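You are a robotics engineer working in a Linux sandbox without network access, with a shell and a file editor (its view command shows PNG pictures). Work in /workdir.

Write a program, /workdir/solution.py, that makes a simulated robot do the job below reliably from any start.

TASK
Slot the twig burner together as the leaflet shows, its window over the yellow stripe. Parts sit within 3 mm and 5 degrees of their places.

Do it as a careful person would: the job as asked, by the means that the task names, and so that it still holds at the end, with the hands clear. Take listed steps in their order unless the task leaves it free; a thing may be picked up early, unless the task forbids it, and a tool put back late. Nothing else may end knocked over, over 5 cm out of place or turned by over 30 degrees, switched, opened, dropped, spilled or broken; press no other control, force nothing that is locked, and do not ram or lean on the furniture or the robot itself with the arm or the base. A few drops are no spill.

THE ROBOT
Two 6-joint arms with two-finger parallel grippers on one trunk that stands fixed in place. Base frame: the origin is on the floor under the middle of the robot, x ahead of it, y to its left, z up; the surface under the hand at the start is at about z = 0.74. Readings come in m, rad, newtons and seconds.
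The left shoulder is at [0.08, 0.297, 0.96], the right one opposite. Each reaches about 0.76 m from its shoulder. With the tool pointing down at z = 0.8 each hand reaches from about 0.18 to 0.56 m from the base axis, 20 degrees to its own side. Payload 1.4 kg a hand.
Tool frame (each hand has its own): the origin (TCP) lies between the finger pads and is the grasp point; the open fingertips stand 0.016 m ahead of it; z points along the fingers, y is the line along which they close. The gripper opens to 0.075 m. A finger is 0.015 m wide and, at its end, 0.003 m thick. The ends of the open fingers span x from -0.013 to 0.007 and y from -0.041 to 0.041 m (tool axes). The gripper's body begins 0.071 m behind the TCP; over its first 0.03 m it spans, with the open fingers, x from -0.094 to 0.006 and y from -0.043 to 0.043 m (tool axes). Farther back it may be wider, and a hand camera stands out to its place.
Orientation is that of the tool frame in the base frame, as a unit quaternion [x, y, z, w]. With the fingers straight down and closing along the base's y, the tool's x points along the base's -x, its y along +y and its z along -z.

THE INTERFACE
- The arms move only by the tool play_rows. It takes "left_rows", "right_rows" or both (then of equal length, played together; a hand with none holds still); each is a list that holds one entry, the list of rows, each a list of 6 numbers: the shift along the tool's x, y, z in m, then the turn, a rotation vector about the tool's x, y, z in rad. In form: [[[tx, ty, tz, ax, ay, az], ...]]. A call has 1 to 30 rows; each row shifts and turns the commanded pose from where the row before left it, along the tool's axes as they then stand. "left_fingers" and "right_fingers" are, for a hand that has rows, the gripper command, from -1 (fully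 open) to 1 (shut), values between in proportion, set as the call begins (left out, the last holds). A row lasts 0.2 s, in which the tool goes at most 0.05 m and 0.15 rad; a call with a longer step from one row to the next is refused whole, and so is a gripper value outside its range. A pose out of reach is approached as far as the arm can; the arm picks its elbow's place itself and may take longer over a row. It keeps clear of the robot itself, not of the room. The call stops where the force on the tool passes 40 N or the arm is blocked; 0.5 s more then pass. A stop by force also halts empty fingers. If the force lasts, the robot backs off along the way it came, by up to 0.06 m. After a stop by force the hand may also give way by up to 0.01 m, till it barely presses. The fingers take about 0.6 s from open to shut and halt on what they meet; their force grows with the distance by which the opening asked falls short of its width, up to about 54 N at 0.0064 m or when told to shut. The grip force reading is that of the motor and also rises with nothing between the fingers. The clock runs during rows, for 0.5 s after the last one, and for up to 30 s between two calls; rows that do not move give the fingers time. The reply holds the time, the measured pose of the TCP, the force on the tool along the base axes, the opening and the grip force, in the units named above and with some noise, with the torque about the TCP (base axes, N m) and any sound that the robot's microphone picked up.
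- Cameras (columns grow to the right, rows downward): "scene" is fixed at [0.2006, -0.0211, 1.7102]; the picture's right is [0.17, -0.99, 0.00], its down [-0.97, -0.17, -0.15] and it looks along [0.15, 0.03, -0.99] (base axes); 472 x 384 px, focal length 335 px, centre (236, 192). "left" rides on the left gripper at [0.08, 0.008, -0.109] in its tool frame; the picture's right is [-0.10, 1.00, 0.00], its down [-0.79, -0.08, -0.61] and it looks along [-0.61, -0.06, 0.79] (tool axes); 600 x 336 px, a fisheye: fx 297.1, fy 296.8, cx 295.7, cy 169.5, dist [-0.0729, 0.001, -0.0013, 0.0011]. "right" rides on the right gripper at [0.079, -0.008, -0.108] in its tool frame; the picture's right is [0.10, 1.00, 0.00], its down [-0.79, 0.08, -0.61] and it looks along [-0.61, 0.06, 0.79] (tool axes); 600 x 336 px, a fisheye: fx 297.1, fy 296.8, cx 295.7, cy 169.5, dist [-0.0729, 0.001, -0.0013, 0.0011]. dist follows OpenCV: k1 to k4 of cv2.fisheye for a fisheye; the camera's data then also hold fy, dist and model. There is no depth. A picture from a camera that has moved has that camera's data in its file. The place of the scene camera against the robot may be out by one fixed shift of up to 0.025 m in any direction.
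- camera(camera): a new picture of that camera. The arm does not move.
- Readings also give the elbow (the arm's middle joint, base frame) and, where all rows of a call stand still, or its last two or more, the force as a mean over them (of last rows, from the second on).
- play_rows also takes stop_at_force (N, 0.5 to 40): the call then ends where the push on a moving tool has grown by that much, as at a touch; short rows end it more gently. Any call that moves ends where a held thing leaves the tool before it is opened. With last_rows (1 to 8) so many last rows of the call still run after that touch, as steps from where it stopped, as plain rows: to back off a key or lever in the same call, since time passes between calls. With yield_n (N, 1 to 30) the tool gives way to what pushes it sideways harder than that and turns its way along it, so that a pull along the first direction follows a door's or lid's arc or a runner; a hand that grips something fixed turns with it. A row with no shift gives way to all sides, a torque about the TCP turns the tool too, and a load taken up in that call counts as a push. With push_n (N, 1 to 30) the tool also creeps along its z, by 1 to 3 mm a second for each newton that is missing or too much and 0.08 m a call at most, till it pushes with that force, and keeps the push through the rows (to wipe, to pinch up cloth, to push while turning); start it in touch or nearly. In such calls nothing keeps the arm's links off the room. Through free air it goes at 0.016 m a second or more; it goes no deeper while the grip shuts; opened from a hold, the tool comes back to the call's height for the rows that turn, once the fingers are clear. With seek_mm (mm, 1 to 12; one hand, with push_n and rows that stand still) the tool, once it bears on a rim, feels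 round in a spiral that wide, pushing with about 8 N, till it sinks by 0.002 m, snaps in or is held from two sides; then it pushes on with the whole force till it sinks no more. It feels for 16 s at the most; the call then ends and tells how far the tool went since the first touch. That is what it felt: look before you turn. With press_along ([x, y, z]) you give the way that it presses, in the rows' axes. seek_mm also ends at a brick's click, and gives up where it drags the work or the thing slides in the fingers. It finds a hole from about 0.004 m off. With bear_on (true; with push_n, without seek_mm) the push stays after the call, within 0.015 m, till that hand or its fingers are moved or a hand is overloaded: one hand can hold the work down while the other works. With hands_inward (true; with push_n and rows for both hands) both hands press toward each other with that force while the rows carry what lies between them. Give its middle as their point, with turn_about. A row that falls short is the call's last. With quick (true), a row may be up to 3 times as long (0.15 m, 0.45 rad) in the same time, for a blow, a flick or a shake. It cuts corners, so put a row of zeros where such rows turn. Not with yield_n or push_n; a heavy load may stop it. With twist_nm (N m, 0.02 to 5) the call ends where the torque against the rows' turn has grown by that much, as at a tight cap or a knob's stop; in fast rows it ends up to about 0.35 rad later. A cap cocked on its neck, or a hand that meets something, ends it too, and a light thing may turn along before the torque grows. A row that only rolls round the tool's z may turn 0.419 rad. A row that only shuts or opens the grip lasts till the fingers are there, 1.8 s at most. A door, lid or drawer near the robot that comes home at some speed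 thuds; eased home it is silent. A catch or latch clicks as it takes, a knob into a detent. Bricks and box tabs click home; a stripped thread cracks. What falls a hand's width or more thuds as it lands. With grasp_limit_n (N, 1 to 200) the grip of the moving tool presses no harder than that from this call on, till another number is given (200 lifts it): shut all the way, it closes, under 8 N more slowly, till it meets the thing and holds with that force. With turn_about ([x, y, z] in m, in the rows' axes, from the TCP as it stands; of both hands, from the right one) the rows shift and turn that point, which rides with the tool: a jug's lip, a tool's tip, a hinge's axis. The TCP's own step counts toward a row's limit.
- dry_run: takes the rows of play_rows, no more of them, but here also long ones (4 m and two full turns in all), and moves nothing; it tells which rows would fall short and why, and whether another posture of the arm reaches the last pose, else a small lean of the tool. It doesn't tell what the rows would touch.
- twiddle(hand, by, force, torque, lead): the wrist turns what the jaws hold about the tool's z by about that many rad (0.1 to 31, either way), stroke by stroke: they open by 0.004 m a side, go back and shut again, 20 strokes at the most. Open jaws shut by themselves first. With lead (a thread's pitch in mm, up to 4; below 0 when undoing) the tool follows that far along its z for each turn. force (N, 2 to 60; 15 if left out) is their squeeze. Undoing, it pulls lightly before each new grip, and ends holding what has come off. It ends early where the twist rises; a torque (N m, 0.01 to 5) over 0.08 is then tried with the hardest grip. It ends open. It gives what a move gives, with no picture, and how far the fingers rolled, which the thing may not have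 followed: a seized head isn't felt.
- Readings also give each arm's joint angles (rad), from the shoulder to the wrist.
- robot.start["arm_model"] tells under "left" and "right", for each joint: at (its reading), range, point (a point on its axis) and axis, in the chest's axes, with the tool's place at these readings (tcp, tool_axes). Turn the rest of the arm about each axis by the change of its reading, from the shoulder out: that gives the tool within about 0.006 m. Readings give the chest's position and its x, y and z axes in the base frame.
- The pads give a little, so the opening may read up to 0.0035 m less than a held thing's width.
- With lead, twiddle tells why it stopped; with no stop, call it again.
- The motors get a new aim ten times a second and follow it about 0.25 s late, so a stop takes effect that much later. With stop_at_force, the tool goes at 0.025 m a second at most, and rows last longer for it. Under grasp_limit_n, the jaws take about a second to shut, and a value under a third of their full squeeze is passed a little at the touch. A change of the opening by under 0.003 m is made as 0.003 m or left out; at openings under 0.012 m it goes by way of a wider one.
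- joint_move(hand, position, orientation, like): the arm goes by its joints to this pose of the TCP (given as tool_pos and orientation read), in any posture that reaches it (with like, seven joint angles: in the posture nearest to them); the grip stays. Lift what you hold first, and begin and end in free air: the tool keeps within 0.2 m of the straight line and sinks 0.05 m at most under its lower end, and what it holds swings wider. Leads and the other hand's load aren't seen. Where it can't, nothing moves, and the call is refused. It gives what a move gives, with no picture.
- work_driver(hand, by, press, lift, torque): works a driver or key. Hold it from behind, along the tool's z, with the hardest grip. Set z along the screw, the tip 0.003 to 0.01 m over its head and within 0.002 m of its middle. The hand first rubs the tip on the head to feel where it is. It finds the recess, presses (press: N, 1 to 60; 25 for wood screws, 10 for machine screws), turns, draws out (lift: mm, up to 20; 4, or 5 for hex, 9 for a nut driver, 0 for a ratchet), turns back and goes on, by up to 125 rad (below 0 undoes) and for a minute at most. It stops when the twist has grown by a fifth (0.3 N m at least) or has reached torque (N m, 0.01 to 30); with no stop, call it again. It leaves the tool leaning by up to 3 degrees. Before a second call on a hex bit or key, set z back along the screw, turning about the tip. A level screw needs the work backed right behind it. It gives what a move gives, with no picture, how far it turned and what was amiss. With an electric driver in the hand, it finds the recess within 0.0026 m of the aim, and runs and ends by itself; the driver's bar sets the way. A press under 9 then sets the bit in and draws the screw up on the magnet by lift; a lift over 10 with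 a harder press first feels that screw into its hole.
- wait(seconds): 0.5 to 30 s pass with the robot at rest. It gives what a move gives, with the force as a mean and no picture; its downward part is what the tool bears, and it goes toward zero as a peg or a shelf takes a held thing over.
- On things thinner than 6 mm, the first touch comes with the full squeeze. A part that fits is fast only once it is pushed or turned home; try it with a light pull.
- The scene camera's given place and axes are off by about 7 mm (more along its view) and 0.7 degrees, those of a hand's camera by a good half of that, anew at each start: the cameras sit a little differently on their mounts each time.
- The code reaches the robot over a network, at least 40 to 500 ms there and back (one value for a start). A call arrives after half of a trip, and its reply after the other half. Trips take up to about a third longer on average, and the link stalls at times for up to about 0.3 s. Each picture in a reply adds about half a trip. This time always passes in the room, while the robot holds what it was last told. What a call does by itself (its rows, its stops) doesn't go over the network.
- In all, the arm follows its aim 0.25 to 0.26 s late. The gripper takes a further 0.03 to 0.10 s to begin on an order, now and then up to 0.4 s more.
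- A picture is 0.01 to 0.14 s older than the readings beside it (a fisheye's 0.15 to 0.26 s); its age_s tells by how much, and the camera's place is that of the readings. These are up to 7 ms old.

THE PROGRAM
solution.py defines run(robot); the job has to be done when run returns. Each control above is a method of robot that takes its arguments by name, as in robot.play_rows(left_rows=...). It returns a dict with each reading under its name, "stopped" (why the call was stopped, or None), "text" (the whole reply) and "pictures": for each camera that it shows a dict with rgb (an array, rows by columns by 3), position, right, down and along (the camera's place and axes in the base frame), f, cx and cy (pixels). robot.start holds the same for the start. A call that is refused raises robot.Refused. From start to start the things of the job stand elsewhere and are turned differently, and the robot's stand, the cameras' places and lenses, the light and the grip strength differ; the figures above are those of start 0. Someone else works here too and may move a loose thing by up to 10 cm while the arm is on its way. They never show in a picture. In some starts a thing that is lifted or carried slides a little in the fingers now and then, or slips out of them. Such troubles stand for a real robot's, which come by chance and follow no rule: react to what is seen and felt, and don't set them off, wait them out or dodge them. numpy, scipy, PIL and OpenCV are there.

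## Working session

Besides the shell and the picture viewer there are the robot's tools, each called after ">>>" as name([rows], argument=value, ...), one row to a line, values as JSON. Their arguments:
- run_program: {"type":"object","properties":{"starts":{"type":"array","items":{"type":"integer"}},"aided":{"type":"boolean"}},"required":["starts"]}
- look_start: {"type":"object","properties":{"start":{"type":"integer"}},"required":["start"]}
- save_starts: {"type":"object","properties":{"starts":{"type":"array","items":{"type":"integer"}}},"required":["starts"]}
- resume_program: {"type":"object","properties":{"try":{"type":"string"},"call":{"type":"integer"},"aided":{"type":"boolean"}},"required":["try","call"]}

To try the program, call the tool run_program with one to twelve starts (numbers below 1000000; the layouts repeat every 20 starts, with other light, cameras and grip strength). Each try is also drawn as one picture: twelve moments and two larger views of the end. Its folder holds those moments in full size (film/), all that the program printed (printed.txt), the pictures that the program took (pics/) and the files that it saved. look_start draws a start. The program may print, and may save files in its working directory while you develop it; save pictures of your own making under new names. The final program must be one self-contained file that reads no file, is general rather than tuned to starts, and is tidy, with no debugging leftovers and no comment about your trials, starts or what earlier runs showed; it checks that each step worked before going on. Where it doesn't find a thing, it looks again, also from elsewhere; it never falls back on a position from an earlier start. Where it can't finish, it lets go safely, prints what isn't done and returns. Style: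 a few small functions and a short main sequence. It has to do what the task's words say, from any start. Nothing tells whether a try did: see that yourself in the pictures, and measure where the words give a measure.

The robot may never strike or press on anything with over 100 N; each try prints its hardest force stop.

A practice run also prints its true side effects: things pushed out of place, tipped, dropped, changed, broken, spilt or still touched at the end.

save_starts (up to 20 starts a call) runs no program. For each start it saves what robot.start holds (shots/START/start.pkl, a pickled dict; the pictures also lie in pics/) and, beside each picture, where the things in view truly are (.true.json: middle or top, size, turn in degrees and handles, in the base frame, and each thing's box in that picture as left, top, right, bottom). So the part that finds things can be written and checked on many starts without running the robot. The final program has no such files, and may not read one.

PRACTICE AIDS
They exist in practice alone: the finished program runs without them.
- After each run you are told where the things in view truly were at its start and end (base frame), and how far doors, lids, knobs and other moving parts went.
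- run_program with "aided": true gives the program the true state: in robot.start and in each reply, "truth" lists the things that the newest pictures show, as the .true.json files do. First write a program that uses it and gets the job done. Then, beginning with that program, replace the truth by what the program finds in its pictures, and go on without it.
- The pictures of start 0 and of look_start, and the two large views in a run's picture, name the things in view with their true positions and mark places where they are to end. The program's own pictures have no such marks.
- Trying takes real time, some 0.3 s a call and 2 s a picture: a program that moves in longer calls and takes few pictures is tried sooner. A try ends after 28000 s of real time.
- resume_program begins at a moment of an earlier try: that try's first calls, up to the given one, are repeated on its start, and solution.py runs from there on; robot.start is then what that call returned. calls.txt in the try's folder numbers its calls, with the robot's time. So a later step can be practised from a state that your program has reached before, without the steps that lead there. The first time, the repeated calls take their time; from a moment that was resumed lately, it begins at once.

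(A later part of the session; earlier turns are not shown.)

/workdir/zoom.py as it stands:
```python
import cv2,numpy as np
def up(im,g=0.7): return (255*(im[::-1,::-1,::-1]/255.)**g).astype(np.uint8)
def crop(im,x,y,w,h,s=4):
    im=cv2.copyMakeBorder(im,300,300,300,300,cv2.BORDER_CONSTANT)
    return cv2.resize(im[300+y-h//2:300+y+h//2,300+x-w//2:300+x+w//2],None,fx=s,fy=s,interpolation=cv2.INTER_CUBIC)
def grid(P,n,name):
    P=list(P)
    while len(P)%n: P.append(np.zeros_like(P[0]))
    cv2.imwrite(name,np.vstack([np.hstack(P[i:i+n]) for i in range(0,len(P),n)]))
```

```bash
cd /workdir && cat src/60_plan.py src/65_fitting.py
```

```text
# ---------------------------------------------------------------- planning

TOP = ((0.5, 0, TABLE - 0.5), (1, 1, 0.5))
TRUNK = [((-0.1, 0, 0.826), (0.262, 0.45, 0.028)), ((0, 0, 1), (0.07, 0.07, 1))]  # the deck and the mast
UNSEEN = ((0.5, 0, TABLE), (0.33, 0.5, 0.16))  # where things may stand that have not been found

Grip = namedtuple('Grip', 'arm hold lean span flip')


def box_gap(balls, boxes):
    """How far each set of balls stays from these boxes, each given by its pose and its half sizes."""
    gap = np.full(balls.shape[:-1], 1.)
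    for place, half in boxes:
        out = np.abs(carry(inverse(place), balls[..., :3])) - half
        gap = np.minimum(gap, np.linalg.norm(np.maximum(out, 0), axis=-1) + np.minimum(out.max(-1), 0))
    return (gap - balls[..., 3]).min(-1)


def clearance(bench, arm, angles, opening, skip=(), keep_out=(), fingers=True):
    """How far the arm stays in each posture from the table, the things on it, the trunk and the other arm."""
    balls, other = arm.balls(angles, opening), bench.other(arm)
    trunk = [(pose(middle), half) for middle, half in TRUNK]
    boxes = [(pose(middle), half) for middle, half in [TOP] + [UNSEEN] * bench.wary]
    boxes += [body.box for body in bench.bodies if body.holder is not arm and body not in skip]
    gaps = [box_gap(balls if fingers else balls[..., :9 + len(HAND_BALLS), :], boxes), box_gap(balls, trunk),
            box_gap(arm.balls(angles, opening, truly=False), trunk) - 0.008]
    for ball in [] if other in skip else np.vstack([other.balls(other.angles, other.opening), *keep_out]):
        gaps.append((np.linalg.norm(balls[..., :3] - ball[:3], axis=-1) - balls[..., 3]).min(-1) - ball[3] - 0.018)
    return np.min(gaps, 0)


def waypoints(bench, arm, ends):
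    """Postures above and round the ends of a way and between them, with the hand tilted as at the ends or more."""
    tools = arm.chain.forward(ends)[0]
    middles = [pose((tools[0, :3, 3] + tools[1, :3, 3]) / 2, tool[:3, :3]) for tool in tools]
    anywhere = [pose(bench.rng.uniform((0.22, -0.35, 0.9), (0.5, 0.35, 1.08)), tool[:3, :3]) for tool in list(tools) * 20]
    vias = []
    for tool in list(tools) + middles:
        back = unit((arm.chain.points[0] - tool[:3, 3]) * (1, 1, 0))
        side = np.cross(Z, back)
        for up, lean in ((0.025, 0), (0.05, 0), (0.09, 0), (0.13, 0), (0.18, 0), (0.06, 0.2), (0.1, 0.35), (0.15, 0.5)):
            for away in (0 * back, 0.05 * back, 0.11 * back, 0.07 * side, -0.07 * side):
                vias.append(pose(tool[:3, 3] + up * Z + away, lean * side) @ pose(turn=tool[:3, :3]))
    angles, room = arm.chain.solve(vias + anywhere)
    return angles[room > 0.08]


def route(bench, arm, goal, opening):
    """The postures of a short free way to this posture, or None."""
    def gaps(angles):
        return clearance(bench, arm, angles, opening)

    ends = np.array([arm.angles, goal])
    spots, tight = arm.chain.forward(ends)[0][:, :3, 3], gaps(ends)
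    for margin in (0.022, 0.012):
        nodes = np.vstack([ends, waypoints(bench, arm, ends)])
        gap = np.r_[1, 1, gaps(nodes[2:])]
        nodes, gap = nodes[gap > margin], gap[gap > margin]
        length = np.linalg.norm((nodes[:, None] - nodes) * (4, 4, 3, 2, 1.5, 1), axis=2)
        cost = length + 0.3 + 10 * np.maximum(0.06 - gap, 0)
        free = set()
        for _ in range(400):
            before = dijkstra(cost, indices=0, return_predecessors=True)[1]
            if before[1] < 0:
                break
            way = [1]
            while way[0]:
                way.insert(0, before[way[0]])
            for a, b in set(zip(way, way[1:])) - free:
                angles = np.linspace(nodes[a], nodes[b], int(length[a, b] * 8) + 5)
                gone = np.linalg.norm(arm.chain.forward(angles)[0][:, None, :3, 3] - spots, axis=2)
                if np.any(gaps(angles) < np.minimum(margin, (tight - 0.002 + 0.15 * gone).min(1))):
                    cost[a, b] = cost[b, a] = 0
                    cost[[a, b]] *= 1.03
                    break
                free.add((a, b))
            else:
                return nodes[way[1:]]


def go(bench, arm, goal, opening=None):
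    """Takes the tool to this pose through free air."""
    for _ in range(3):
        way = route(bench, arm, arm.posture(goal), max(arm.opening, opening or 0))
        if way is None:
            continue
        if arm.travel(way, pace=0.025 if arm.held else 0.04, rest=2, opening=opening):
            return
        if np.linalg.norm(step_of(inverse(arm.tool) @ goal) * (1, 1, 1, 0.1, 0.1, 0.1)) < 0.02:
            return
    raise Trouble(f'the {arm.side} hand finds no free way')


def park(bench, arm):
    goal = pointing((0.29, 0.41 * arm.sign, 1), 15 * arm.sign, 10)
    if np.linalg.norm(arm.tool[:3, 3] - goal[:3, 3]) > 0.04:
        go(bench, arm, goal)


def watch(bench, arm, bodies, focus, keep_out=()):
    """Takes the arm's camera to where it sees these bodies best round a point; tells whether it got there."""
    tools = []
    for yaw in range(-165, 181, 15):
        for pitch in range(0, 61, 12):
            for distance, tilt in ((0.16, 18), (0.2, 12), (0.2, 24), (0.25, 18), (0.25, 30), (0.32, 24), (0.36, 20)):
                spot = arm.mount[:3, 3] + distance * np.array([-np.sin(tilt * DEG), 0, np.cos(tilt * DEG)])
                tools.append(pointing(focus, yaw, pitch) @ pose(-spot))
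    tools = np.array(tools)
    angles, room = arm.postures(tools)
    tools, angles = tools[room > 0.12], angles[room > 0.12]
    free = clearance(bench, arm, angles, 0.075, keep_out=keep_out) > 0.02
    tools = bench.rng.permutation(tools[free])[:70]
    for tool in sorted(tools, key=lambda tool: bench.blur(arm, tool, bodies, focus))[:8]:
        with suppress(Trouble):
            go(bench, arm, tool, 0.075)
            return True
    return False


def headroom(bench, part):
    """How far a part has to rise to be clear of what it stands in."""
    points = carry(part.pose, part.shape.point)
    balls = np.c_[points, np.full(len(points), MM)]
    tops = [carry(body.pose, body.shape.a)[:, 2].max() for body in bench.bodies
            if body is not part and box_gap(balls, [body.box]) < 0]
    return max(tops, default=TABLE + 0.012) - points[:, 2].min() + 0.018


def strain(bench, arm, part, tools, lift):
    """A cost for holding the part at each of these tool poses and so much higher; infinite where it cannot be done."""
    angles, room = arm.postures(np.concatenate([tools, raised(tools, lift)]))
    opening = min(max(part.spans) * MM + 0.02, 0.075)
    gap = clearance(bench, arm, angles, opening, [part, bench.other(arm)], fingers=False)
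    room, gap = room.reshape(2, -1).min(0), gap.reshape(2, -1).min(0)
    failures = sum(np.abs(angles[:len(tools)] - posture).max(1) < 0.15 for posture in part.failed)
    cost = np.interp(room, (0, 0.05, 0.25), (3, 1.2, 0)) + np.interp(gap, (0, 0.004, 0.02), (2.5, 1, 0)) + failures
    return np.where((room > 0.01) & (gap > 0), cost, np.inf)


def best_grip(bench, part, berth):
    """The best way to take a part and set it on this berth, or None."""
    options = list(product(range(0, 360, 180 // len(part.spans)), range(-25, 61, 5), part.shifts))
    holds = np.array([part.grip(*option) for option in options])
    base = np.array([abs(pitch - 15) / 30 + (yaw % 180) / 120 + abs(shift) / 60 for yaw, pitch, shift in options])
    best = (np.inf, None)
    for arm in bench.arms:
        picks = {lean: strain(bench, arm, part, part.pose @ part.leaning(lean) @ holds, headroom(bench, part)) + abs(lean) / 20
                 for lean in part.leans}
        seats = {flip: strain(bench, arm, part, berth.base.pose @ berth.place @ pose(turn=flip * DEG * Z) @ holds, berth.entry + 0.02)
                 for flip in (0, 180)}
        for lean, flip in product(picks, seats):
            cost = base + picks[lean] + seats[flip]
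            index = cost.argmin()
            if cost[index] < best[0]:
                span = part.spans[options[index][0] % 180 // 90] * MM
                best = cost[index], Grip(arm, holds[index], lean, span, pose(turn=flip * DEG * Z))
                chosen = options[index] + (lean, round(float(picks[lean][index]), 1), round(float(seats[flip][index]), 1))
    if best[1]: say('  grip', best[1].arm.side, chosen)
    return best[1]


# ---------------------------------------------------------------- slotting in

def facing(part, berth):
    """The pose of a berth, turned whichever way round lies nearer to the part."""
    place = berth.base.pose @ berth.place
    return place if place[:3, 0] @ part.pose[:3, 0] > 0 else place @ pose(turn=np.pi * Z)


def sits(part, berth):
    """Whether the part's lower end is believed to be down in this berth."""
    corners = np.array(list(product((-1, 1), (-1, 1), (0,)))) * part.shape.half
    miss = (carry(inverse(facing(part, berth)) @ part.pose, corners) - corners) / MM
    return np.all(np.abs(miss) < (4 if berth is part.seat else 9, 4, 4.5)) and miss[:, 2].mean() < 3


class Fitting:
    """Moves a held part about a berth. Offsets are in mm and degrees, and count from where its leading corner
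    is level with the rim; x and y point to the two walls that this corner is to find."""

    def __init__(self, bench, part, berth, flip):
        self.bench, self.part, self.arm, self.berth = bench, part, part.holder, berth
        self.place, self.depth, self.eyes = berth.place @ flip, berth.entry / MM, []
        self.sides = bench.parts[3:5] if berth is part.seat and part in bench.parts[5:7] else []
        self.cornered = berth is part.seat and part.corner.any()
        aside = self.place[:3, 3] * (1, 1, 0)
        outward = self.place[:3, 1] @ (aside if aside.any() else carry(inverse(berth.base.pose), self.arm.chain.points[0]))
        self.signs = np.array([np.sign(inverse(part.place)[0, 0]), np.sign(outward) or 1, 1])
        self.corner = pose(part.corner * self.signs)

    @property
    def rim(self):
        return raised(self.berth.base.pose @ self.place, self.berth.entry) @ self.corner

    @property
    def offset(self):
        return (inverse(self.rim) @ self.part.pose @ self.corner)[:3, 3] * self.signs / MM

    def goal(self, x, y, z, roll=0, pitch=0):
        """The tool's pose for these offsets. Where the slits guide the part, they are left some play to do so."""
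        step = np.r_[self.signs * (x, y, z) * MM, -roll * self.signs[1] * DEG, pitch * self.signs[0] * DEG, 0]
        if self.sides and self.eyes and self.offset[2] < -10:
            play = doubt((0, 1, 0), (0.7, 0, 0.7))
            step += np.clip(step_of(inverse(self.rim) @ self.part.pose @ self.corner) - step, -play, play)
        return stepped(self.rim, step) @ inverse(self.part.place @ self.corner)

    def post_lookout(self):
        """Brings the free hand's camera to where it sees the part go in, if there is such a place."""
        other, self.eyes = self.bench.other(self.arm), []
        tools = [self.goal(0, 0, z) for z in (-self.depth, -self.depth / 2, 35)] + [self.goal(0, 0, 0, 6, 5)]
        swept = [self.arm.balls(self.arm.posture(tool), 0.03) for tool in tools]
        found = watch(self.bench, other, [self.part, self.berth.base] + self.sides, self.rim[:3, 3], swept)
        self.eyes, self.lag = [other] * found + [self.arm], self.arm.aim @ inverse(self.arm.tool)

    def line_up(self):
        """Sights the held part and its berth; tells whether the berth is still about where it was."""
        bench, base = self.bench, self.berth.base
        for shift in (0.7, 4):
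            bench.jog(base, shift)
            for side in self.sides:
                side.loosen(doubt(0.3, (0.3 if bench.parts[5].done else 3, 0, 0.3)))
            seen = [bench.look(eye, base, self.part, *(self.sides or bench.riders(base)))[base] for eye in self.eyes]
            if True in seen or False not in seen:
                return True
        return False

    def hover(self, *offsets):
        """Comes down to these offsets and tells whether the way was free; if so, notes how far the aim lies from the tool."""
        goal = self.goal(*offsets)
        self.arm.glide(raised(goal, 7 * MM))
        self.arm.settle(raised(goal, 5 * MM), 1.5 * MM, 2)
        self.arm.glide(goal, pace=3 * MM)
        free = self.offset[2] < offsets[2] + 5
        if free:
            self.lag = self.arm.aim @ inverse(self.arm.tool)
        return free

    def relax(self):
        """Stops pressing."""
        self.arm.sweep([self.lag @ self.arm.tool], 8 * MM)

    def back_out(self):
        self.relax()
        for level in np.linspace(self.offset[2], 18, int(abs(self.offset[2] - 18) / 30) + 2)[1:]:
            self.arm.glide(self.goal(*self.offset[:2] * (1, not self.sides), level + 4), pace=8 * MM)

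    def aim(self, x, y, z, roll=0, pitch=0, bear_x=0, bear_y=0):
        """The aim for these offsets. To bear sideways, the wrist is told to swing the corner so much farther."""
        rim, wrist = self.rim, self.arm.chain.forward(self.arm.angles)[1][4]
        swing = np.cross(rim[:3, :3] @ (self.signs * (bear_x, bear_y, 0) * MM), Z) / (wrist[2] - rim[2, 3])
        rise = max(np.cross(swing, rim[:3, 3] - wrist)[2], 0)
        return pose(wrist - rise * Z, swing) @ pose(-wrist) @ self.lag @ self.goal(x, y, z, roll, pitch)

    def push(self, *stops, pace=2.5 * MM):
        """Aims at these offsets in turn; the soft joints yield to what the part meets."""
        self.arm.sweep([self.aim(*stop) for stop in stops], pace, 0.02)
        say('    ', np.array(stops[-1]), self.offset)
        return self.offset

    def find_wall(self, tilt):
        """Draws the leading corner across the rim until it drops in and meets the wall."""
        landed = self.push((-3, -3, -3.5, *tilt))[2]
        for bear in range(6, 31, 6) if landed < 3 else ():
            _, across, height = self.push((-3, -3, -3.5 - bear / 15, *tilt, 0, bear), pace=1.2 * MM)
            dropped = height < min(landed - 0.9, 0.3) or height < -2.5
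            if across > (-1 if dropped else 5):
                return dropped
        return landed < 3

    def corner_first(self, roll=5, pitch=4):
        """Sets one corner into the pocket, draws it to the two walls and then rights the part."""
        self.arm.settle(self.goal(-3, 6, 22, roll, pitch), 3 * MM, 2)
        self.arm.glide(self.goal(-3, 4, 10, roll, pitch), pace=8 * MM)
        if not self.hover(-3, -3, 3, roll, pitch) or not self.find_wall((roll, pitch)):
            return
        if self.push((-3, 0, -6, roll, pitch, 0, 8), (-3, 0, -9, roll, pitch, 0, 3))[2] > -1:
            return
        bear, x = 8, -3
        for _ in range(5):
            bear, before = bear + min(2.5 - x, 7), x
            x = self.push((0, 0, -8, roll, pitch, bear, 4))[0]
            if x > -0.2 or -1.7 < x < before + 0.3:
                break
        firm = 8 if self.part.corner[1] > 0.02 else 3
        self.push((0, 0, -9, 0, pitch, bear, firm), (0, 0, -12, 0, -0.5, bear - 3, firm), (0, 0, -self.depth - 9))

    def lower(self, x, z, y=0, pitch=0):
        """Steers down to this height, and tells whether it got there."""
        for level in np.linspace(self.offset[2], z, int(abs(self.offset[2] - z) / 14) + 2)[1:]:
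            for _ in range(2):
                self.arm.glide(self.goal(x, y, level, 0, pitch), pace=4 * MM)
                say('     lower', detail(self), np.array([x, y, level, pitch]), self.offset)
                if self.offset[2] < level + 3.5:
                    break
            else:
                self.relax()
                return False
        return True

    def steer(self, *offsets):
        self.arm.settle(self.goal(*offsets), 1 * MM)
        say('     steer', detail(self), np.array(offsets), self.offset)

    def ease(self, x, z, pitch=0):
        """Lowers the part; where it jams, backs off a little and goes on."""
        for _ in range(3):
            if self.lower(x, z, 0, pitch):
                return True
            self.steer(x, 0, self.offset[2] + 8, 0, pitch)
        return False

    def straight(self):
        """Sets the part down level, and where it stays on the rim tries again a little to either side."""
        self.hover(0, 0, 4)
        for y in (0, 0.8, -0.8, 1.6, -1.6):
            self.steer(0, y, 2.5)
            if self.lower(0, -5.5, y):
                return self.lower(0, -self.depth - 3)

    def face(self, side):
        """Makes the slit for this side plate the leading corner; returns the offset at which that plate meets it."""
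        spots = carry(inverse(self.berth.base.pose @ self.place) @ side.pose, np.array([(-48, 0, 62), (48, 0, 62)]) * MM)
        along = spots[np.abs(spots[:, 1]).argmin(), 0]
        self.signs[0] = np.sign(along)
        self.corner = pose(48 * MM * self.signs[0] * X)
        return abs(along) / MM - 48

    def catch(self, side, pitch):
        """Brings a slit over its side plate, which any touch may tip, and lowers it onto that plate."""
        x = self.face(side)
        for turn in range(8):
            if abs(x - self.offset[0]) > 1 or not -54 < self.offset[2] < -47:
                self.steer(x, 0, -51, 0, pitch)
            self.line_up()
            x = self.face(side)
            say('     side', np.array([x]), self.offset)
            if abs(x - self.offset[0]) < 1.2 + turn / 6 and self.lower(x, -63, pitch=pitch):
                return True
        return False

    def interlock(self, pitch=5):
        """Slides an end plate down the slits of the side plates: a little to one side, so that their mouths guide
        its lower edge, and tilted, so that its own slits catch one plate after the other."""
        second, first = sorted(self.sides, key=self.face)
        x = max(self.face(first), 5)
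        self.hover(x, 0, 5, 0, pitch)
        self.steer(x, 0, 4, 0, pitch)
        if self.ease(x, -49, pitch) and self.catch(first, pitch) and self.catch(second, -pitch) and self.ease(0, -110):
            self.lower(0, -114)

    def insert(self):
        """Tells whether the part has gone all the way down."""
        self.interlock() if self.sides else self.corner_first() if self.cornered else self.straight()
        return self.offset[2] < 3.5 - self.depth
```

```bash
cd /workdir && cat src/70_job.py
```

```text
# ---------------------------------------------------------------- finding

def withdraw(bench):
    """Lifts the hands over whatever may stand about, and parks them."""
    for arm in bench.arms:
        if arm.tool[2, 3] < 0.93:
            arm.glide(raised(arm.tool, 0.93 - arm.tool[2, 3]))
    bench.wary = True
    for arm in bench.arms:
        park(bench, arm)


def locate(bench, missing, overhead=True):
    """Searches the table for these things, with the fixed camera and then with those on the hands."""
    withdraw(bench)
    if overhead:
        picture = bench.snap(bench.overhead)
        if bench.leaflet.place is None:
            edge = bench.chart(picture, bench.overhead).leaflet() @ pose(turn=24 * DEG * Y)
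            bench.leaflet.put(inverse(bench.overhead.pose) @ edge, doubt(3, 1), bench.overhead)
        missing = [thing for thing in missing if not bench.search(picture, bench.overhead, thing)]
    for spot, arm in product(((0.32, 0.1), (0.26, 0.2), (0.42, 0.2), (0.3, 0.28)), bench.arms):
        if missing and not arm.held:
            x, y = spot + bench.rng.uniform(-0.03, 0.03, 2)
            with suppress(Trouble):
                go(bench, arm, pointing((x, y * arm.sign, 0.97), 0, 0), 0.075)
            picture = bench.snap(arm)
            missing = [thing for thing in missing if not bench.search(picture, arm, thing)]
            park(bench, arm)
    if missing:
        raise Trouble(f'the {missing[0].name} is not to be found')
    bench.wary = False


def survey(bench):
    """Finds everything, and learns from the foot plate how far each arm is from its readings."""
    things = [bench.foot] + bench.combs + [bench.parts[7], bench.parts[0]]
    for arm in bench.arms:
        bench.sight(bench.lenses[arm], arm, arm)
    locate(bench, things)
    bench.wary = True
    for arm in bench.arms:
        for _ in range(4):
            watch(bench, arm, [bench.foot], bench.foot.pose[:3, 3])
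            if bench.take_bearing(arm):
                break
        else:
            raise Trouble(f'the {arm.side} camera does not find the foot plate')
        with suppress(Trouble):
            go(bench, arm, pointing((0.33, 0.17 * arm.sign, 0.98), 0, 0))
        bench.look(arm, arm, *things, *bench.parts)
        park(bench, arm)
    bench.wary, bench.surveyed = False, True


def base_of(part):
    return part.berth.base if part.berth else part


def in_place(bench, arm, part, shift):
    """Looks at a part that waits to be taken, allowing for a shift; tells whether it is still there (None: hidden)."""
    bench.jog(base_of(part), shift)
    seen = bench.look(arm, base_of(part), part)
    return seen[base_of(part)] is not False and seen[part]


def find_again(bench, arm, part):
    """Looks closely at a part that waits to be taken, and tells whether it is about where it is believed to be."""
    for shift, bodies in ((3, [part]), (14, [part, base_of(part)])):
        watch(bench, arm, bodies, carry(part.pose, part.height * Z))
        if in_place(bench, arm, part, shift):
            return True
    return False


def landings(bench, part):
    """Where a part may have dropped to: for each of its seat, its comb and the table below, the body that gives
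    the frame, the places in that frame and how far off they may be."""
    seat, below = part.seat, pose((*part.pose[:2, 3], TABLE + 0.008), step_of(part.pose)[5] * Z)
    if np.linalg.norm((below - facing(part, seat))[:2, 3]) < 0.06:
        yield seat.base, [raised(seat.place, share * seat.entry) for share in (0, 0.5, 1)], doubt((5, 3, 2), (4, 2, 2))
    if part.slot:
        taken = [other.berth for other in bench.parts]
        slots = [other.slot for other in bench.parts if other.slot and other.slot not in taken and other.slot.base is part.slot.base]
        yield part.slot.base, [slot.place @ pose(x * X) for slot in slots for x in (0, -0.025, 0.025)], doubt((10, 0.4, 1), (1, 1.5, 0.4))
        falls = [pose((x * MM, y * MM, 0), yaw * DEG * Z) @ pose(turn=lean * DEG * X)
                 for x, y, yaw, lean in bench.rng.normal(0, (15, 25, 12, 70), (500, 4)).clip(-90, 90)]
        yield bench.foot, list(inverse(bench.foot.pose) @ below @ np.array([np.eye(4)] + falls)), doubt((10, 10, 6), (6, 3, 6))


def recognise(bench, arm, part, base, places, doubts):
    """Believes a part to be near whichever of these places a picture bears out best, and tells whether one does."""
    part.put(places[0], doubts, base)
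    watch(bench, arm, [part, base], carry(part.pose, part.shape.middle))
    picture, matches = bench.snap(arm), []
    bench.jog(base, 3)
    bench.sight(picture, arm, base)
    for place in places:
        part.put(place, doubts, base)
        matches.append(bench.match(picture, arm, part))
    best = np.argmax([match.quality * match.count / (match.count + 15) for match in matches])
    say('  guesses', np.sort([m.quality * 100 for m in matches])[::-1][:10], matches[best].count, matches[best].quality, step_of(arm.camera()[0] @ matches[best].place) / doubt(1, 1))
    part.put(places[best], doubts, base)
    return matches[best].quality > 0.57 and bench.accept(matches[best], arm, part)


def seek(bench, part, overhead):
    """Finds a part that has left the fingers or is not where it stood."""
    part.berth = None
    withdraw(bench)
    for base, places, doubts in 2 * list(landings(bench, part)):
        arm = min(bench.arms, key=lambda arm: np.linalg.norm((arm.tool - base.pose @ places[0])[:2, 3]))
        bench.wary = True
        if recognise(bench, arm, part, base, places, doubts):
            bench.wary = False
            if find_again(bench, arm, part):
                part.berth = part.seat if sits(part, part.seat) else None
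                return
    if part.slot:
        raise Trouble(f'the {part.name} has fallen and is not to be found')
    locate(bench, [part], overhead)


# ---------------------------------------------------------------- taking

def choose_grip(bench, part):
    grip = best_grip(bench, part, part.seat)
    if grip is None:
        raise Trouble(f'no hand reaches both the {part.name} and its place')
    park(bench, bench.other(grip.arm))
    return grip


def close_in(bench, part, grip, opening):
    """Brings the open fingers round a part, looking again on the way; tells whether it stayed where it was."""
    def goal(height):
        return part.pose @ pose(height * Z) @ part.leaning(grip.lean) @ grip.hold

    go(bench, grip.arm, goal(part.hold + 0.025), opening)
    for height, shift in ((part.hold + 0.006, 1.5), (0, 0.7)):
        if in_place(bench, grip.arm, part, shift) is False or not grip.arm.glide(goal(height)):
            return False
        grip.arm.settle(goal(height))
    if in_place(bench, grip.arm, part, 0.7) is False:
        return False
    grip.arm.settle(goal(0))
    return True


def take(bench, part):
    """One try at taking a part up; returns the grip if it worked."""
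    if not find_again(bench, choose_grip(bench, part).arm, part):
        return None
    grip = choose_grip(bench, part)
    arm, opening = grip.arm, min(grip.span + 0.022, 0.075)
    with suppress(Trouble):
        if close_in(bench, part, grip, opening):
            arm.grip(0)
            note('gripped', arm, part)
            if abs(arm.opening - grip.span) < 0.002 + 0.03 * grip.span:
                lift(bench, part, grip)
                return grip
            arm.grip(opening)
    part.failed.append(arm.posture(part.pose @ part.leaning(grip.lean) @ grip.hold))


def lift(bench, part, grip):
    """Raises a part that has just been gripped, and so centred between the pads, out of what it stands in."""
    arm, clear = grip.arm, raised(grip.arm.tool, headroom(bench, part))
    part.home = part.slot or part.home or Berth(bench.foot, inverse(bench.foot.pose) @ part.pose, 6 * MM)
    off = step_of(inverse(arm.tool) @ part.pose @ part.leaning(grip.lean) @ grip.hold) * (1, 0, 1, 0, 1, 0)
    part.hand_to(arm, stepped(np.eye(4), off) @ inverse(grip.hold), doubt((1.5, 0.25, 1.5), (0.25 + abs(grip.lean) / 4, 1.5, 0.3)))
    part.berth = None
    arm.glide(clear, rest=2)
    arm.settle(clear, 4 * MM, 2)
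    check_hold(bench, arm)
    note('lifted', arm, part)


def check_hold(bench, arm, *eyes):
    """Sees how the held part now sits in the fingers."""
    arm.held.loosen(0.7 * SLIDE)
    for eye in (arm,) + eyes:
        bench.look(eye, arm.held)


# ---------------------------------------------------------------- fitting

def fit(bench, part, berth, flip=np.eye(4)):
    """Sets a held part into a berth and lets go."""
    fitting, arm = Fitting(bench, part, berth, flip), part.holder
    for _ in range(5):
        if not fitting.eyes:
            go(bench, arm, fitting.goal(0, 20 * (fitting.cornered and part.slot is not None), 20))
            check_hold(bench, arm)
            fitting.post_lookout()
            checkpoint(bench, 'fit ' + part.name)
        if not fitting.line_up():
            locate(bench, [berth.base])
            fitting.eyes = []
            continue
        if fitting.insert():
            bench.jog(berth.base, 0.5)
            check_hold(bench, arm, *fitting.eyes[:-1])
            note('tried', arm, part)
            if sits(part, berth):
                return release(bench, fitting)
        fitting.back_out()
        check_hold(bench, arm)
        note('missed', arm, part)
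    part.failed.append(arm.posture(fitting.goal(0, 0, -fitting.depth)))
    raise Trouble(f'the {part.name} does not go in')


def let_go(arm):
    """Takes the strain out of the arm, so that the hand does not spring away, opens it and lifts it."""
    arm.held.leave_hand()
    arm.sweep([raised(arm.read, 2 * MM)], 0.045, 0.14)
    arm.grip(min(arm.grasp + 0.013, 0.075))
    arm.glide(raised(arm.tool, 0.045))


def release(bench, fitting):
    part, arm = fitting.part, fitting.arm
    let_go(arm)
    part.loosen(doubt(0.6, (3 if part in bench.parts[1:5] else 0.7, 0.5, 0.5)))
    for eye in fitting.eyes:
        bench.look(eye, part)
    note('left', arm, part)
    if sits(part, fitting.berth) and fitting.berth in (part.seat, part.slot):
        part.berth = fitting.berth
    park(bench, bench.other(arm))


def liner_tops(bench, arm):
    """How far from the middle of the burner the top of each liner is seen to be."""
    liners = bench.parts[1:3]
    for _ in range(3):
        watch(bench, arm, liners, carry(bench.foot.pose, 0.11 * Z))
        bench.jog(bench.foot, 0.5)
        for liner in liners:
            liner.put(liner.seat.place @ pose(turn=np.sign(liner.seat.place[1, 3]) * 3.5 * DEG * X), doubt(0.4, (4, 0.3, 0.4)), bench.foot)
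        seen = bench.look(arm, *liners)
        if all(seen[liner] for liner in liners):
            break
    return [carry(inverse(bench.foot.pose) @ liner.pose, liner.height * Z)[1] for liner in liners]


def right_liners(bench):
    """Looks whether a liner has tipped inward, and pushes it back with the shut fingers."""
    arm = min(bench.arms, key=lambda arm: np.linalg.norm(arm.tool[:3, 3] - bench.foot.pose[:3, 3]))
    park(bench, bench.other(arm))
    for _ in range(4):
        tops = liner_tops(bench, arm)
        say('  liner tops', np.array(tops) / MM)
        top = min(tops, key=abs)
        if abs(top) > 0.029:
            return
        start, end = (bench.foot.pose @ pointing((0, y, 0.123), 0, 15) for y in (top - 0.019 * np.sign(top), 0.024 * np.sign(top)))
        go(bench, arm, raised(start, 0.035), 0)
        arm.glide(start)
        arm.settle(start, 2 * MM)
        arm.glide(end, pace=1.5 * MM)
        arm.glide(end, pace=1.5 * MM)
        arm.glide(raised(arm.tool, 0.04))
    raise Trouble('a liner does not stand upright')


def inspect(bench):
    """Looks the burner over from two sides; a part that does not sit in its place is no longer counted as done."""
    enclosed = bench.parts[:3] if bench.parts[4].done else bench.parts[:1] if bench.parts[2].done else []
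    placed, seen = [part for part in bench.parts if part.done and part not in enclosed], []
    bench.jog(bench.foot, 1)
    for part in placed:
        part.loosen(doubt(1.2, (2.5 if part in bench.parts[1:5] else 0.7, 0.7, 0.5)))
    for arm in bench.arms:
        if watch(bench, arm, [bench.foot] + placed[-4:], carry(bench.foot.pose, 0.1 * Z)):
            seen.append(bench.look(arm, *placed[::-1]))
        park(bench, arm)
    for part in placed:
        found = {look[part] for look in seen}
        note('inspected', arm, part)
        if False in found and True not in found or not sits(part, part.seat):
            part.berth = None


# ---------------------------------------------------------------- the job

def assemble(bench, part):
    """Takes a part to its place; where it is not found, slips from the fingers or stays askew, looks for it again."""
    for turn in range(7):
        try:
            grip = take(bench, part)
            if grip:
                fit(bench, part, part.seat, grip.flip)
        except Slip:
            say('  * slip', part.name, step_of(part.pose)[:3] / MM)
            let_go(part.holder)
            checkpoint(bench, 'slip ' + part.name)
        if part.berth and not part.done and turn % 3 < 2:
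            locate(bench, [part.berth.base], overhead=turn % 3 == 0)
        elif not part.done:
            seek(bench, part, overhead=turn % 2 == 0)
        if part.done:
            return
    raise Trouble(f'the {part.name} could not be taken to its place')


def free_hands(bench):
    """Puts back what is held and parks the hands."""
    for arm in bench.arms:
        with suppress(Trouble, Slip, bench.robot.Refused):
            if arm.held:
                fit(bench, arm.held, arm.held.home)
        with suppress(Slip, bench.robot.Refused):
            if arm.held:
                arm.glide(raised(arm.tool, TABLE - arm.held.pose[2, 3]), stop_at_force=10)
        if arm.held:
            let_go(arm)
    with suppress(Trouble, bench.robot.Refused):
        withdraw(bench)
    bench.wary = False


def build(bench):
    """Goes on with the first part that is not in its place, and ends with a look at the whole."""
    for _ in range(2 * len(bench.parts)):
        done = [part.done for part in bench.parts]
        if done != sorted(done, reverse=True) and any(done[max(done.index(False), 4) + 1:]):
            raise Trouble(f'the {bench.parts[done.index(False)].name} has left its place under other parts')
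        part = bench.parts[done.index(False)]
        if part in (bench.parts[5], bench.parts[7]):
            right_liners(bench)
        checkpoint(bench, 'pick ' + part.name)
        assemble(bench, part)
        if bench.parts[-1].done:
            inspect(bench)
        if all(part.done for part in bench.parts):
            return


def run(robot):
    bench = Bench(robot)
    for _ in range(4):
        try:
            inspect(bench) if bench.surveyed else survey(bench)
            build(bench)
            break
        except (Trouble, robot.Refused) as trouble:
            print(f'Setback: {trouble}.')
            say('  * setback', trouble)
        finally:
            free_hands(bench)
    for part in bench.parts:
        if not part.done:
            print(f'Not done: the {part.name} is not in its place.')
```

```bash
cd /workdir && cat devtail.py sm lg fa show.py st.py build.py; ./lg 043_start124 | head -80
```

```text
# ================================================================ development only
import pickle, time, traceback, base64, zlib
np.set_printoptions(precision=1, suppress=True, linewidth=220)
DEV = dict(calls=0, pics=0, looks=[], marks=[], bench=None, log=open('log.txt', 'w'), truth={})
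def say(*a): print(*a, file=DEV['log'], flush=True)
def snapshot(b):
    def keep(o): return {k: (v.copy() if isinstance(v, np.ndarray) else v) for k, v in vars(o).items() if isinstance(v, (np.ndarray, float, int, bool, str)) or v is None}
    A = [dict(keep(a), chain=keep(a.chain), reply={k: v for k, v in a.reply.items() if k not in ('pictures', 'truth', 'arm_model')}, held=a.held and a.held.name) for a in b.arms]
    B = [dict(keep(o), holder=o.holder and o.holder.side, at=None if not getattr(o, 'berth', None) else 'seat' if o.done else 'slot') for o in [b.foot] + b.combs + b.parts + [b.leaflet, b.overhead]]
    return dict(arms=A, bodies=B, cover=b.belief.cover.copy(), extra=keep(b))
def restore(b, s):
    bodies = [b.foot] + b.combs + b.parts + [b.leaflet, b.overhead]
    for a, d in zip(b.arms, s['arms']):
        d = dict(d); vars(a.chain).update(d.pop('chain')); held = d.pop('held')
        vars(a).update({k: (v.copy() if isinstance(v, np.ndarray) else v) for k, v in d.items()}); a.held = next((o for o in bodies if o.name == held), None); a.shape = hand_shape(a.opening / MM)
    for o, d in zip(bodies, s['bodies']):
        vars(o).update({k: v for k, v in d.items() if k == 'place'}); o.holder = next((a for a in b.arms if a.side == d['holder']), None)
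        if isinstance(o, Part): o.berth = getattr(o, d['at']) if d.get('at') else None if 'at' in d or d['taken'] and not d['done'] else o.seat if d['done'] else o.slot
    b.belief.cover = s['cover'].copy(); vars(b).update(s['extra'])
def checkpoint(b, name):
    DEV['marks'].append((name, DEV['calls'], snapshot(b))); say('== mark', name, 'call', DEV['calls'])
def note(tag, arm, part):
    b = DEV['bench']; e = step_of(inverse(facing(part, part.seat)) @ part.pose)
    sd = np.sqrt(np.diag(b.belief.spread(adjoint(inverse(part.pose)) @ (part.slopes() - b.foot.slopes()))))
    g = step_of(pose(part.height * Z) @ inverse(pose(part.height * Z))) if not part.holder else None
    say('  >', tag, 'off', e[:3] / MM, e[3:] / DEG, 'sd', sd[:3] / MM, sd[3:] / DEG, 'F', np.array(arm.reply.get(arm.side + '_mean force', arm.reply[arm.side + '_contact_force'])), 'w', arm.opening, 'lag', (arm.read - arm.aim)[:3, 3] / MM,
        'tcp in part', (inverse(part.pose) @ arm.tool)[:3, 3] / MM, 'call', DEV['calls'])
def detail(f):
    R = f.rim[:3, :3]; now = step_of(inverse(f.rim) @ f.part.pose @ f.corner); a = f.arm
    top = (inverse(f.rim) @ a.tool)[:3, 3] / MM
    lag = step_of(inverse(f.rim) @ a.aim @ inverse(a.read) @ f.rim)
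    return 'rot (%.1f %.1f %.1f)' % tuple(now[3:] / DEG) + ' lag (%.0f %.0f %.0f / %.1f %.1f %.1f)' % tuple(np.r_[lag[:3] / MM, lag[3:] / DEG]) + ' F (%.1f %.1f %.1f)' % tuple(R.T @ a.reply.get(a.side + '_mean force', a.reply[a.side + '_contact_force'])) + ' sg %d %d' % tuple(f.signs[:2])
class Spy:
    def __init__(s, robot): s.robot = robot; s.start = robot.start; s.Refused = robot.Refused
    def __getattr__(s, name):
        def call(**kw):
            r = getattr(s.robot, name)(**kw); DEV['calls'] += 1
            for x in r.get('truth') or []: DEV['truth'].setdefault(x['name'], {})[DEV['calls']] = DEV['truth'].get(x['name'], {}).get(DEV['calls'], []) + [x]
            if name == 'camera': DEV['pics'] += 1
            odd = [l for l in r['text'].split('\n') if not l.startswith(('left_', 'right_', 'time_s', 'chest', 'truth')) and 'joints allow' not in l]
            if name != 'camera' and (r['stopped'] or any(odd)): say('  !', DEV['calls'], name, ' '.join(odd)[:200])
            return r
        return call
_snap, _sight = Bench.snap, Bench.sight
def snap(b, arm):
    p = _snap(b, arm); DEV['looks'].append(dict(call=DEV['calls'], side=arm.side, state=snapshot(b), data=p.data, seen=[]))
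    say(''); print('look', len(DEV['looks']) - 1, arm.side[0], end=' ', file=DEV['log'])
    return p
_match, _ematch = Bench.match, Edges.match
def ematch(e, *a): _ematch(e, *a); DEV['edges'] = e
def match(b, *a, **k):
    DEV['edges'] = None; m = _match(b, *a, **k); k or DEV.setdefault('matches', []).append((m, DEV['edges'])); return m
Bench.match, Edges.match = match, ematch
def sight(b, picture, arm, body, *a, **k):
    DEV['matches'] = []; before = inverse(arm.camera()[0]) @ (arm.tool if body is arm else body.pose)
    r = _sight(b, picture, arm, body, *a, **k); m, e = DEV['matches'][0]; tag = ''
    if len(DEV['matches']) > 1:
        w = DEV['matches'][1][0]
        if w.count > 25 and w.quality > max(m.quality + 0.1, 0.6): tag = f' SLID{m.quality:.2f}'; m, e = DEV['matches'][1]
    d = step_of(inverse(before) @ inverse(arm.camera()[0]) @ (arm.tool if body is arm else body.pose))
    name = getattr(body, 'name', 'fingers')
    if m.count:
        print(f"| {name} {'ok' if r else 'NO'} n{m.count} q{m.quality:.2f} d{np.linalg.norm(d[:3]) / MM:.1f}/{np.linalg.norm(d[3:]) / DEG:.1f}{tag}", end=' ', file=DEV['log'])
        if DEV['looks']: DEV['looks'][-1]['seen'].append((name, r, e.pixel + e.across * (e.slope @ e.step)[:, None], e.along, e.met))
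    return r
Bench.snap, Bench.sight = snap, sight
_say = say
def say(*a): _say('\n' + a[0], *a[1:]) if a[0] and DEV.get('open') else _say(*a); DEV['open'] = not a[0]
_init = Bench.__init__
def init(b, robot):
    if RESUME:
        s = pickle.loads(zlib.decompress(base64.b64decode(RESUME))); robot.start = s['start']; DEV['calls'] = s['call']
    _init(b, robot); DEV['bench'] = b
    if RESUME: restore(b, s['state'])
Bench.__init__ = init
_run = run
def run(robot):
    spy = Spy(robot); t = time.process_time()
    try: (RESUME_RUN if RESUME else _run)(spy)
    except Exception: say('\n'.join(l for l in traceback.format_exc().split('\n') if 'File' in l or 'Error' in l or 'Trouble:' in l)); print(traceback.format_exc().split('\n')[-2])
    start = {k: v for k, v in spy.start.items() if k != 'truth'}
    pickle.dump(dict(start=start, looks=DEV['looks'], marks=DEV['marks'], truth=DEV['truth']), open('dev.pkl', 'wb'))
    print('calls', DEV['calls'], 'pics', DEV['pics'], 'cpu', round(time.process_time() - t))
#!/usr/bin/env python3
"""sm RUN: one summary for each try"""
import sys,glob,re
for d in sorted(glob.glob(f'/workdir/runs/{sys.argv[1]}*'),key=lambda d:int(d.split('start')[1])):
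    out=[];g=''
    for l in open(d+'/log.txt'):
        if l.startswith('== mark pick'): out.append('\n  ' if len(sys.argv)>2 else ' |'); out.append(''.join(w[0] for w in l.split()[3:-2]).upper()+'@'+l.split()[-1]+' ')
        elif l.startswith('  grip '): g=re.findall(r'[-\d.]+',l); g=f'{l.split()[1][0]}{g[1]}'+(f'/{g[2]}' if g[2]!='0' else '')+(f'L{g[3]}' if g[3]!='0' and '026' not in d else '')
        elif '> gripped' in l: out.append(g)
        elif '> missed' in l: out.append('x')
        elif l.startswith('  search') and len(out): out.append(' S:'+l.split()[1][0]+re.findall(r'-?\d\.\d+',l)[0]+' ')
        elif l.startswith('  !'):
            m=re.search(r'\(row \d+: ([^;)]*)|hand\): ([^;]*)',l); t=(m.group(1) or m.group(2))[:26] if m else l[8:70].strip()
            if t not in ''.join(out[-3:]): out.append(' !'+l.split()[1]+' '+t+' ')
        elif 'liner tops' in l: out.append(' tops'+re.sub(r'\s+',' ',l[12:]).strip())
        elif l.startswith('  *'): out.append(' '+l.strip()+' ')
        elif 'Trouble:' in l or 'Error' in l: out.append(' ## '+l.strip()[-100:])
    print(d.split('/')[-1],''.join(out))
#!/bin/bash
grep -v '^look' runs/$1*/log.txt | grep . | sed 's/  */ /g; s/\[ /\[/g; s/ sd \[[^]]*\] \[[^]]*\]//' | cut -c1-${2:-200}
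#!/usr/bin/env python3
"""fa RUN part-substring: the course of each fitting attempt"""
import sys,glob,re
for d in sorted(glob.glob(f'/workdir/runs/{sys.argv[1]}*'),key=lambda d:int(d.split('start')[1])):
    on=False;row=[];n=0
    for l in open(d+'/log.txt'):
        if l.startswith('== mark'): on=sys.argv[2] in l and ('fit' in l); name=l.split()[3][0]; n=0
        elif on and l.startswith('     ') and '[' in l:
            v=re.findall(r'\[([^]]*)\]',l); o=[float(x) for x in v[-1].split()]
            row.append(('V%.1f:'%float(v[0]) if 'side' in l else l.split()[0][0] if l.split()[0][0].isalpha() else '')+'%.0f,%.0f,%.0f'%tuple(o))
        elif on and 'leans' in l: row.append('L%.1f/%.1f'%tuple(float(x) for x in l.split()[1:3]))
        elif on and ('> missed' in l or '> left' in l):
            n+=1
            if n<=int(sys.argv[3] if len(sys.argv)>3 else 3): print(d.split('start')[1],name,' '.join(row).replace('-0,','0,'),l.split()[1].upper()[0])
            row=[]
"""show.py TRY looks... : overlays"""
import sys,glob,pickle,cv2,numpy as np
from zoom import grid
d=pickle.load(open(glob.glob(f'/workdir/runs/{sys.argv[1]}*/dev.pkl')[0],'rb')); out=[]
opt=dict(a.split('=') for a in sys.argv[2:] if '=' in a); s=float(opt.get('s',1.5)); raw='raw' in opt
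for i in [int(a) for a in sys.argv[2:] if '=' not in a]:
    L=d['looks'][i]; im=(255*(L['data']['rgb'][:,:,::-1]/255.)**float(opt.get('g',.7))).astype(np.uint8); im=cv2.resize(im,None,fx=s,fy=s,interpolation=cv2.INTER_CUBIC); c=None
    for name,r,px,al,sh in L['seen']:
        if opt.get('at','?') in name: c=px.mean(0)
        for p,a,w in zip(px,al,sh):
            if not raw: cv2.line(im,tuple(int(v) for v in ((p-.4*a+.5)*s-.5)*16),tuple(int(v) for v in ((p+.4*a+.5)*s-.5)*16),((0,255,0) if r else (0,255,255)) if w>.4 else (0,0,255),1,cv2.LINE_AA,4)
    if 'at' in opt:
        c=(300,168) if c is None else c; w,h=int(opt.get('w',800)),int(opt.get('h',640)); im=cv2.copyMakeBorder(im,h,h,w,w,0); x,y=int(c[0]*s+w/2),int(c[1]*s+h/2); im=im[y:y+h,x:x+w]
    im=np.ascontiguousarray(im[::-1,::-1]) if 'dist' in L['data'] else im; cv2.putText(im,str(i),(5,22),0,.7,(255,0,255),2); out.append(im)
grid(out,int(opt.get('n',2)),'/workdir/view/a.png')
from dev import *
_t=open('/workdir/devtail.py').read(); exec(_t[_t.index('def restore'):_t.index('def checkpoint')])
def runof(run): return pickle.load(open(glob.glob(f'/workdir/runs/{run}*/dev.pkl')[0],'rb'))
def bench_at(run,look=-1,mark=None):
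    d=runof(run)
    class R: start=d['start']
    b=Bench(R); restore(b,[m for m in d['marks'] if m[0]==mark][-1][2] if mark else d['looks'][look]['state']); return b
"""build.py [final] | [resume TRY MARK script]"""
import sys,glob,pickle,base64,zlib,numpy as np
src=''.join(open(f).read() for f in sorted(glob.glob('/workdir/src/[0-8]*.py')))
if sys.argv[1:2]!=['final']:
    extra='RESUME = None\n'
    if sys.argv[1:2]==['resume']:
        d=pickle.load(open(glob.glob(f'/workdir/runs/{sys.argv[2]}*/dev.pkl')[0],'rb'))
        name,call,state=[m for m in d['marks'] if m[0]==sys.argv[3]][-1]
        for p in d['start']['pictures'].values(): p['rgb']=np.zeros_like(p['rgb'])
        extra='RESUME = %r\nMARK = %r\n'%(base64.b64encode(zlib.compress(pickle.dumps(dict(start=d['start'],state=state,call=call)))).decode(),name)+open(sys.argv[4]).read()
        print('call',call)
    elif sys.argv[1:2]==['with']: extra+=open(sys.argv[2]).read()
    src+='\n'+extra+open('/workdir/devtail.py').read()
open('/workdir/solution.py','w').write(src); compile(src,'s','exec')
| fingers ok n108 q0.78 d8.8/0.1 | fingers ok n110 q0.81 d7.7/0.6 
 search scene foot plate 0.6 [380. 45. 0.]
 search scene liner comb 0.31 [432.5 182.5 -5. ]
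 search scene plate comb 0.24 [275. 227.5 0. ]
 search scene bar comb 0.52 [307.5 235. 0. ]
 search scene flue top 0.21 [162.5 -217.5 65. ]
 search scene fire grate 0.25 [302.5 -70. -30. ]
 search left plate comb 0.19 [447.5 -117.5 -55. ]
 search left flue top 0.45 [270. -155. 65.]
 search left fire grate 0.55 [427.5 -310. -15. ]
 search right plate comb 0.25 [442.5 -130. 10. ]
 search left plate comb 0.23 [505. -425. -60.]
 search right plate comb 0.24 [452.5 -152.5 20. ]
 ! 16 play_rows left hand out of reach, approached as far as the arm can: row 9 (row 9: joint 4 at its end (1 is at the shoulder); short by 0.038 m and 0.035 rad)
 ! 17 play_rows left hand out of reach, approached as far as the arm can: row 2 (row 2: joint 4 at its end (1 is at the shoulder); short by 0.01 m and 0.017 rad)
 search left plate comb 0.2 [440. 190. 5.]
 search right plate comb 0.3 [447.5 -127.5 25. ]
 bearing left 0.5 0.81 278
 bearing right 0.48 0.84 278
== mark pick fire grate call 32
 grip right (0, 15, 0, 0, 0.0, 0.0)
 grip right (0, 15, 0, 0, 0.0, 0.0)
 > gripped off [40.8 -341.6 -4.1] [0. -0.1 -17.4] F [-0.5 0.2 0.5] w 0.0515 lag [1.8 1.4 2.9] tcp in part [-1.4 0.1 25.5] call 47
 > lifted off [39.4 -341.5 25.1] [-0.2 0.2 -17.4] F [0.4 -0.5 -1.5] w 0.0515 lag [-6. -0.1 -7.2] tcp in part [-1.2 -0.1 25.5] call 50
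== mark fit fire grate call 53
 [-3. -3. -3.5 5. 4. ] [-3.3 -4.1 -2.5]
 [-3. -3. -3.9 5. 4. 0. 6. ] [-3.1 -0.6 -4.3]
 [-3 0 -9 5 4 0 3] [-2.4 -0.6 -4.8]
 [0. 0. -8. 5. 4. 13.5 4. ] [2.8 -2. -4.8]
 [0. 0. -17.] [-2.4 -2.6 -1.4]
 > missed off [2.1 2.5 20.5] [-0.9 -0.1 -0.4] F [-0.6 -0.3 -2.9] w 0.0515 lag [-4.7 -5.8 -13.2] tcp in part [-1.3 -0.1 25.5] call 69
 [-3. -3. -3.5 5. 4. ] [-5.2 -4.6 -2.8]
 [-3. -3. -3.9 5. 4. 0. 6. ] [-4.4 -1.8 -4.5]
 [-3. -3. -4.3 5. 4. 0. 12. ] [-4.8 1.9 -4.7]
 [-3 0 -9 5 4 0 3] [-4.1 0.8 -7.1]
 [0. 0. -8. 5. 4. 13.5 4. ] [1. -1.1 -5.4]
 [0. 0. -17.] [-1.3 0. -8.5]
 > tried off [0.8 0.4 0.1] [-0.5 -0.5 0.1] F [-1. -1.1 4.3] w 0.0515 lag [-5.8 -7.6 3.4] tcp in part [-1.2 -0.1 25.4] call 85
 > left off [0.5 0.4 -0.2] [-0.1 -0.1 0.1] F [0.4 -0.9 -0.5] w 0.0646 lag [-0.5 -2.4 -6. ] tcp in part [-3. -2.2 66.3] call 90
== mark pick left liner call 91
 grip left (0, 15, 0, 0, 0.0, 0.0)
 search scene liner comb 0.31 [427.5 160. -5. ]
 grip left (0, 15, 0, 0, 0.0, 0.0)
 grip left (0, 15, 0, 0, 0.0, 0.0)
 search left liner comb 0.32 [417.5 195. 0. ]
 grip left (0, 20, 0, 0, 0.0, 0.0)
 grip left (0, 5, 0, 0, 0.0, 0.0)
 guesses [54.3 50.7 43.7] 70 0.5426016152558114 [441.1 180.1 745.6 0.5 -0.7 -2.3]
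 guesses [81.2 70.3 69.4 69.3 69.2 69.1 68.4 68.4 68.1 67.3] 56 0.7030172409571759 [433.1 198.7 745. -2.9 2.3 -1.6]
 guesses [53.8 53.5 51.2] 69 0.5384983348309695 [443. 179.9 745.6 1. -1. -4.2]
 guesses [79.9 78.1 70.1 68.6 67.4 66.5 65.7 64.9 64.2 63.3] 90 0.6330816430387528 [406.8 138.8 773.8 -74.1 -3.8 5.5]
 * setback the left liner has fallen and is not to be found
 > inspected off [0.4 0.5 -0.4] [-0.2 0.2 -0.1] F [-0.4 0.4 -0.8] w 0.0746 lag [-1.1 0.5 -2.1] tcp in part [-73.4 -436.2 252.1] call 148
== mark pick left liner call 148
 grip left (0, 15, 0, 0, 0.2, 0.0)
 grip left (0, 15, 0, 0, 1.0, 0.0)
 guesses [53.2 51.4 51.4] 71 0.5324407218814056 [442.1 181.7 744.7 0.7 0.5 -2.2]
 guesses [86.3 80.3 78.7 74.8 74.1 72.2 71.7 70.6 69.6 69.5] 42 0.8033399340575094 [422.6 209.6 741.8 93.1 4.9 -4. ]
 ! 159 play_rows stops so far: 1, the hardest at 40 N stopped in row 7 (left hand): the force on the tool passed its limit at 40 N (the readings are from after the stop); the commanded pose is now the
 ! 160 play_rows stops so far: 1, the hardest at 40 N
 * setback no hand reaches both the left liner and its place
 ! 162 play_rows stops so far: 1, the hardest at 40 N
 ! 163 play_rows stops so far: 1, the hardest at 40 N
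 ! 164 play_rows stops so far: 1, the hardest at 40 N
 ! 166 play_rows stops so far: 1, the hardest at 40 N
 ! 167 play_rows stops so far: 1, the hardest at 40 N
 ! 169 play_rows stops so far: 1, the hardest at 40 N
 > inspected off [0.3 0.5 -0.3] [0.1 0.2 -0.2] F [-1.4 0.4 -1.4] w 0.0746 lag [0.4 1.9 -2.6] tcp in part [-72.1 -433.6 253.6] call 169
== mark pick left liner call 169
 * setback no hand reaches both the left liner and its place
 ! 170 play_rows stops so far: 1, the hardest at 40 N
 ! 172 play_rows stops so far: 1, the hardest at 40 N
 ! 173 play_rows stops so far: 1, the hardest at 40 N
 ! 175 play_rows stops so far: 1, the hardest at 40 N
 > inspected off [0.4 0.5 -0.3] [0.1 0.2 -0.1] F [-0.8 0.6 -1.2] w 0.0746 lag [-1.8 2.5 -2.1] tcp in part [-74.5 -432.6 254.9] call 175
== mark pick left liner call 175
 * setback no hand reaches both the left liner and its place
```

```bash
cd /workdir && ls runs | tail -20; ls runs/043_start124 runs/043_start124/pics | head -60
```

```text
037_start130
037_start133
037_start136
038_start101
039_start101
040_start101
041_start133
042_start101
043_start120
043_start121
043_start122
043_start124
043_start125
043_start126
043_start127
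043_start128
043_start129
043_start131
043_start132
043_start150
runs/043_start124:
calls.txt
dev.pkl
film
film.png
log.txt
pics
printed.txt
solution.py

runs/043_start124/pics:
000_left.json
000_left.png
000_right.json
000_right.png
000_scene.json
000_scene.png
004_scene.json
004_scene.png
007_left.json
007_left.png
011_right.json
011_right.png
015_left.json
015_left.png
019_right.json
019_right.png
024_left.json
024_left.png
028_right.json
028_right.png
032_left.json
032_left.png
035_left.json
035_left.png
039_right.json
039_right.png
041_right.json
041_right.png
045_right.json
045_right.png
048_right.json
048_right.png
055_right.json
055_right.png
059_right.json
059_right.png
064_right.json
064_right.png
067_right.json
067_right.png
069_left.json
069_left.png
070_right.json
070_right.png
087_right.json
087_right.png
088_left.json
088_left.png
089_right.json
```

```bash
cd /workdir && export OMP_NUM_THREADS=1 OPENBLAS_NUM_THREADS=1 && python3 show.py 043_start124 0 s=2.5 raw=1 n=1 g=0.8; cat runs/043_start124/printed.txt | head -30
```

```text
Setback: the left liner has fallen and is not to be found.
Setback: no hand reaches both the left liner and its place.
Setback: no hand reaches both the left liner and its place.
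Setback: no hand reaches both the left liner and its place.
Not done: the left liner is not in its place.
Not done: the right liner is not in its place.
Not done: the right side plate is not in its place.
Not done: the left side plate is not in its place.
Not done: the plain plate is not in its place.
Not done: the window plate is not in its place.
Not done: the flue top is not in its place.
Not done: the lower pot bar is not in its place.
Not done: the upper pot bar is not in its place.
calls 175 pics 56 cpu 110
```

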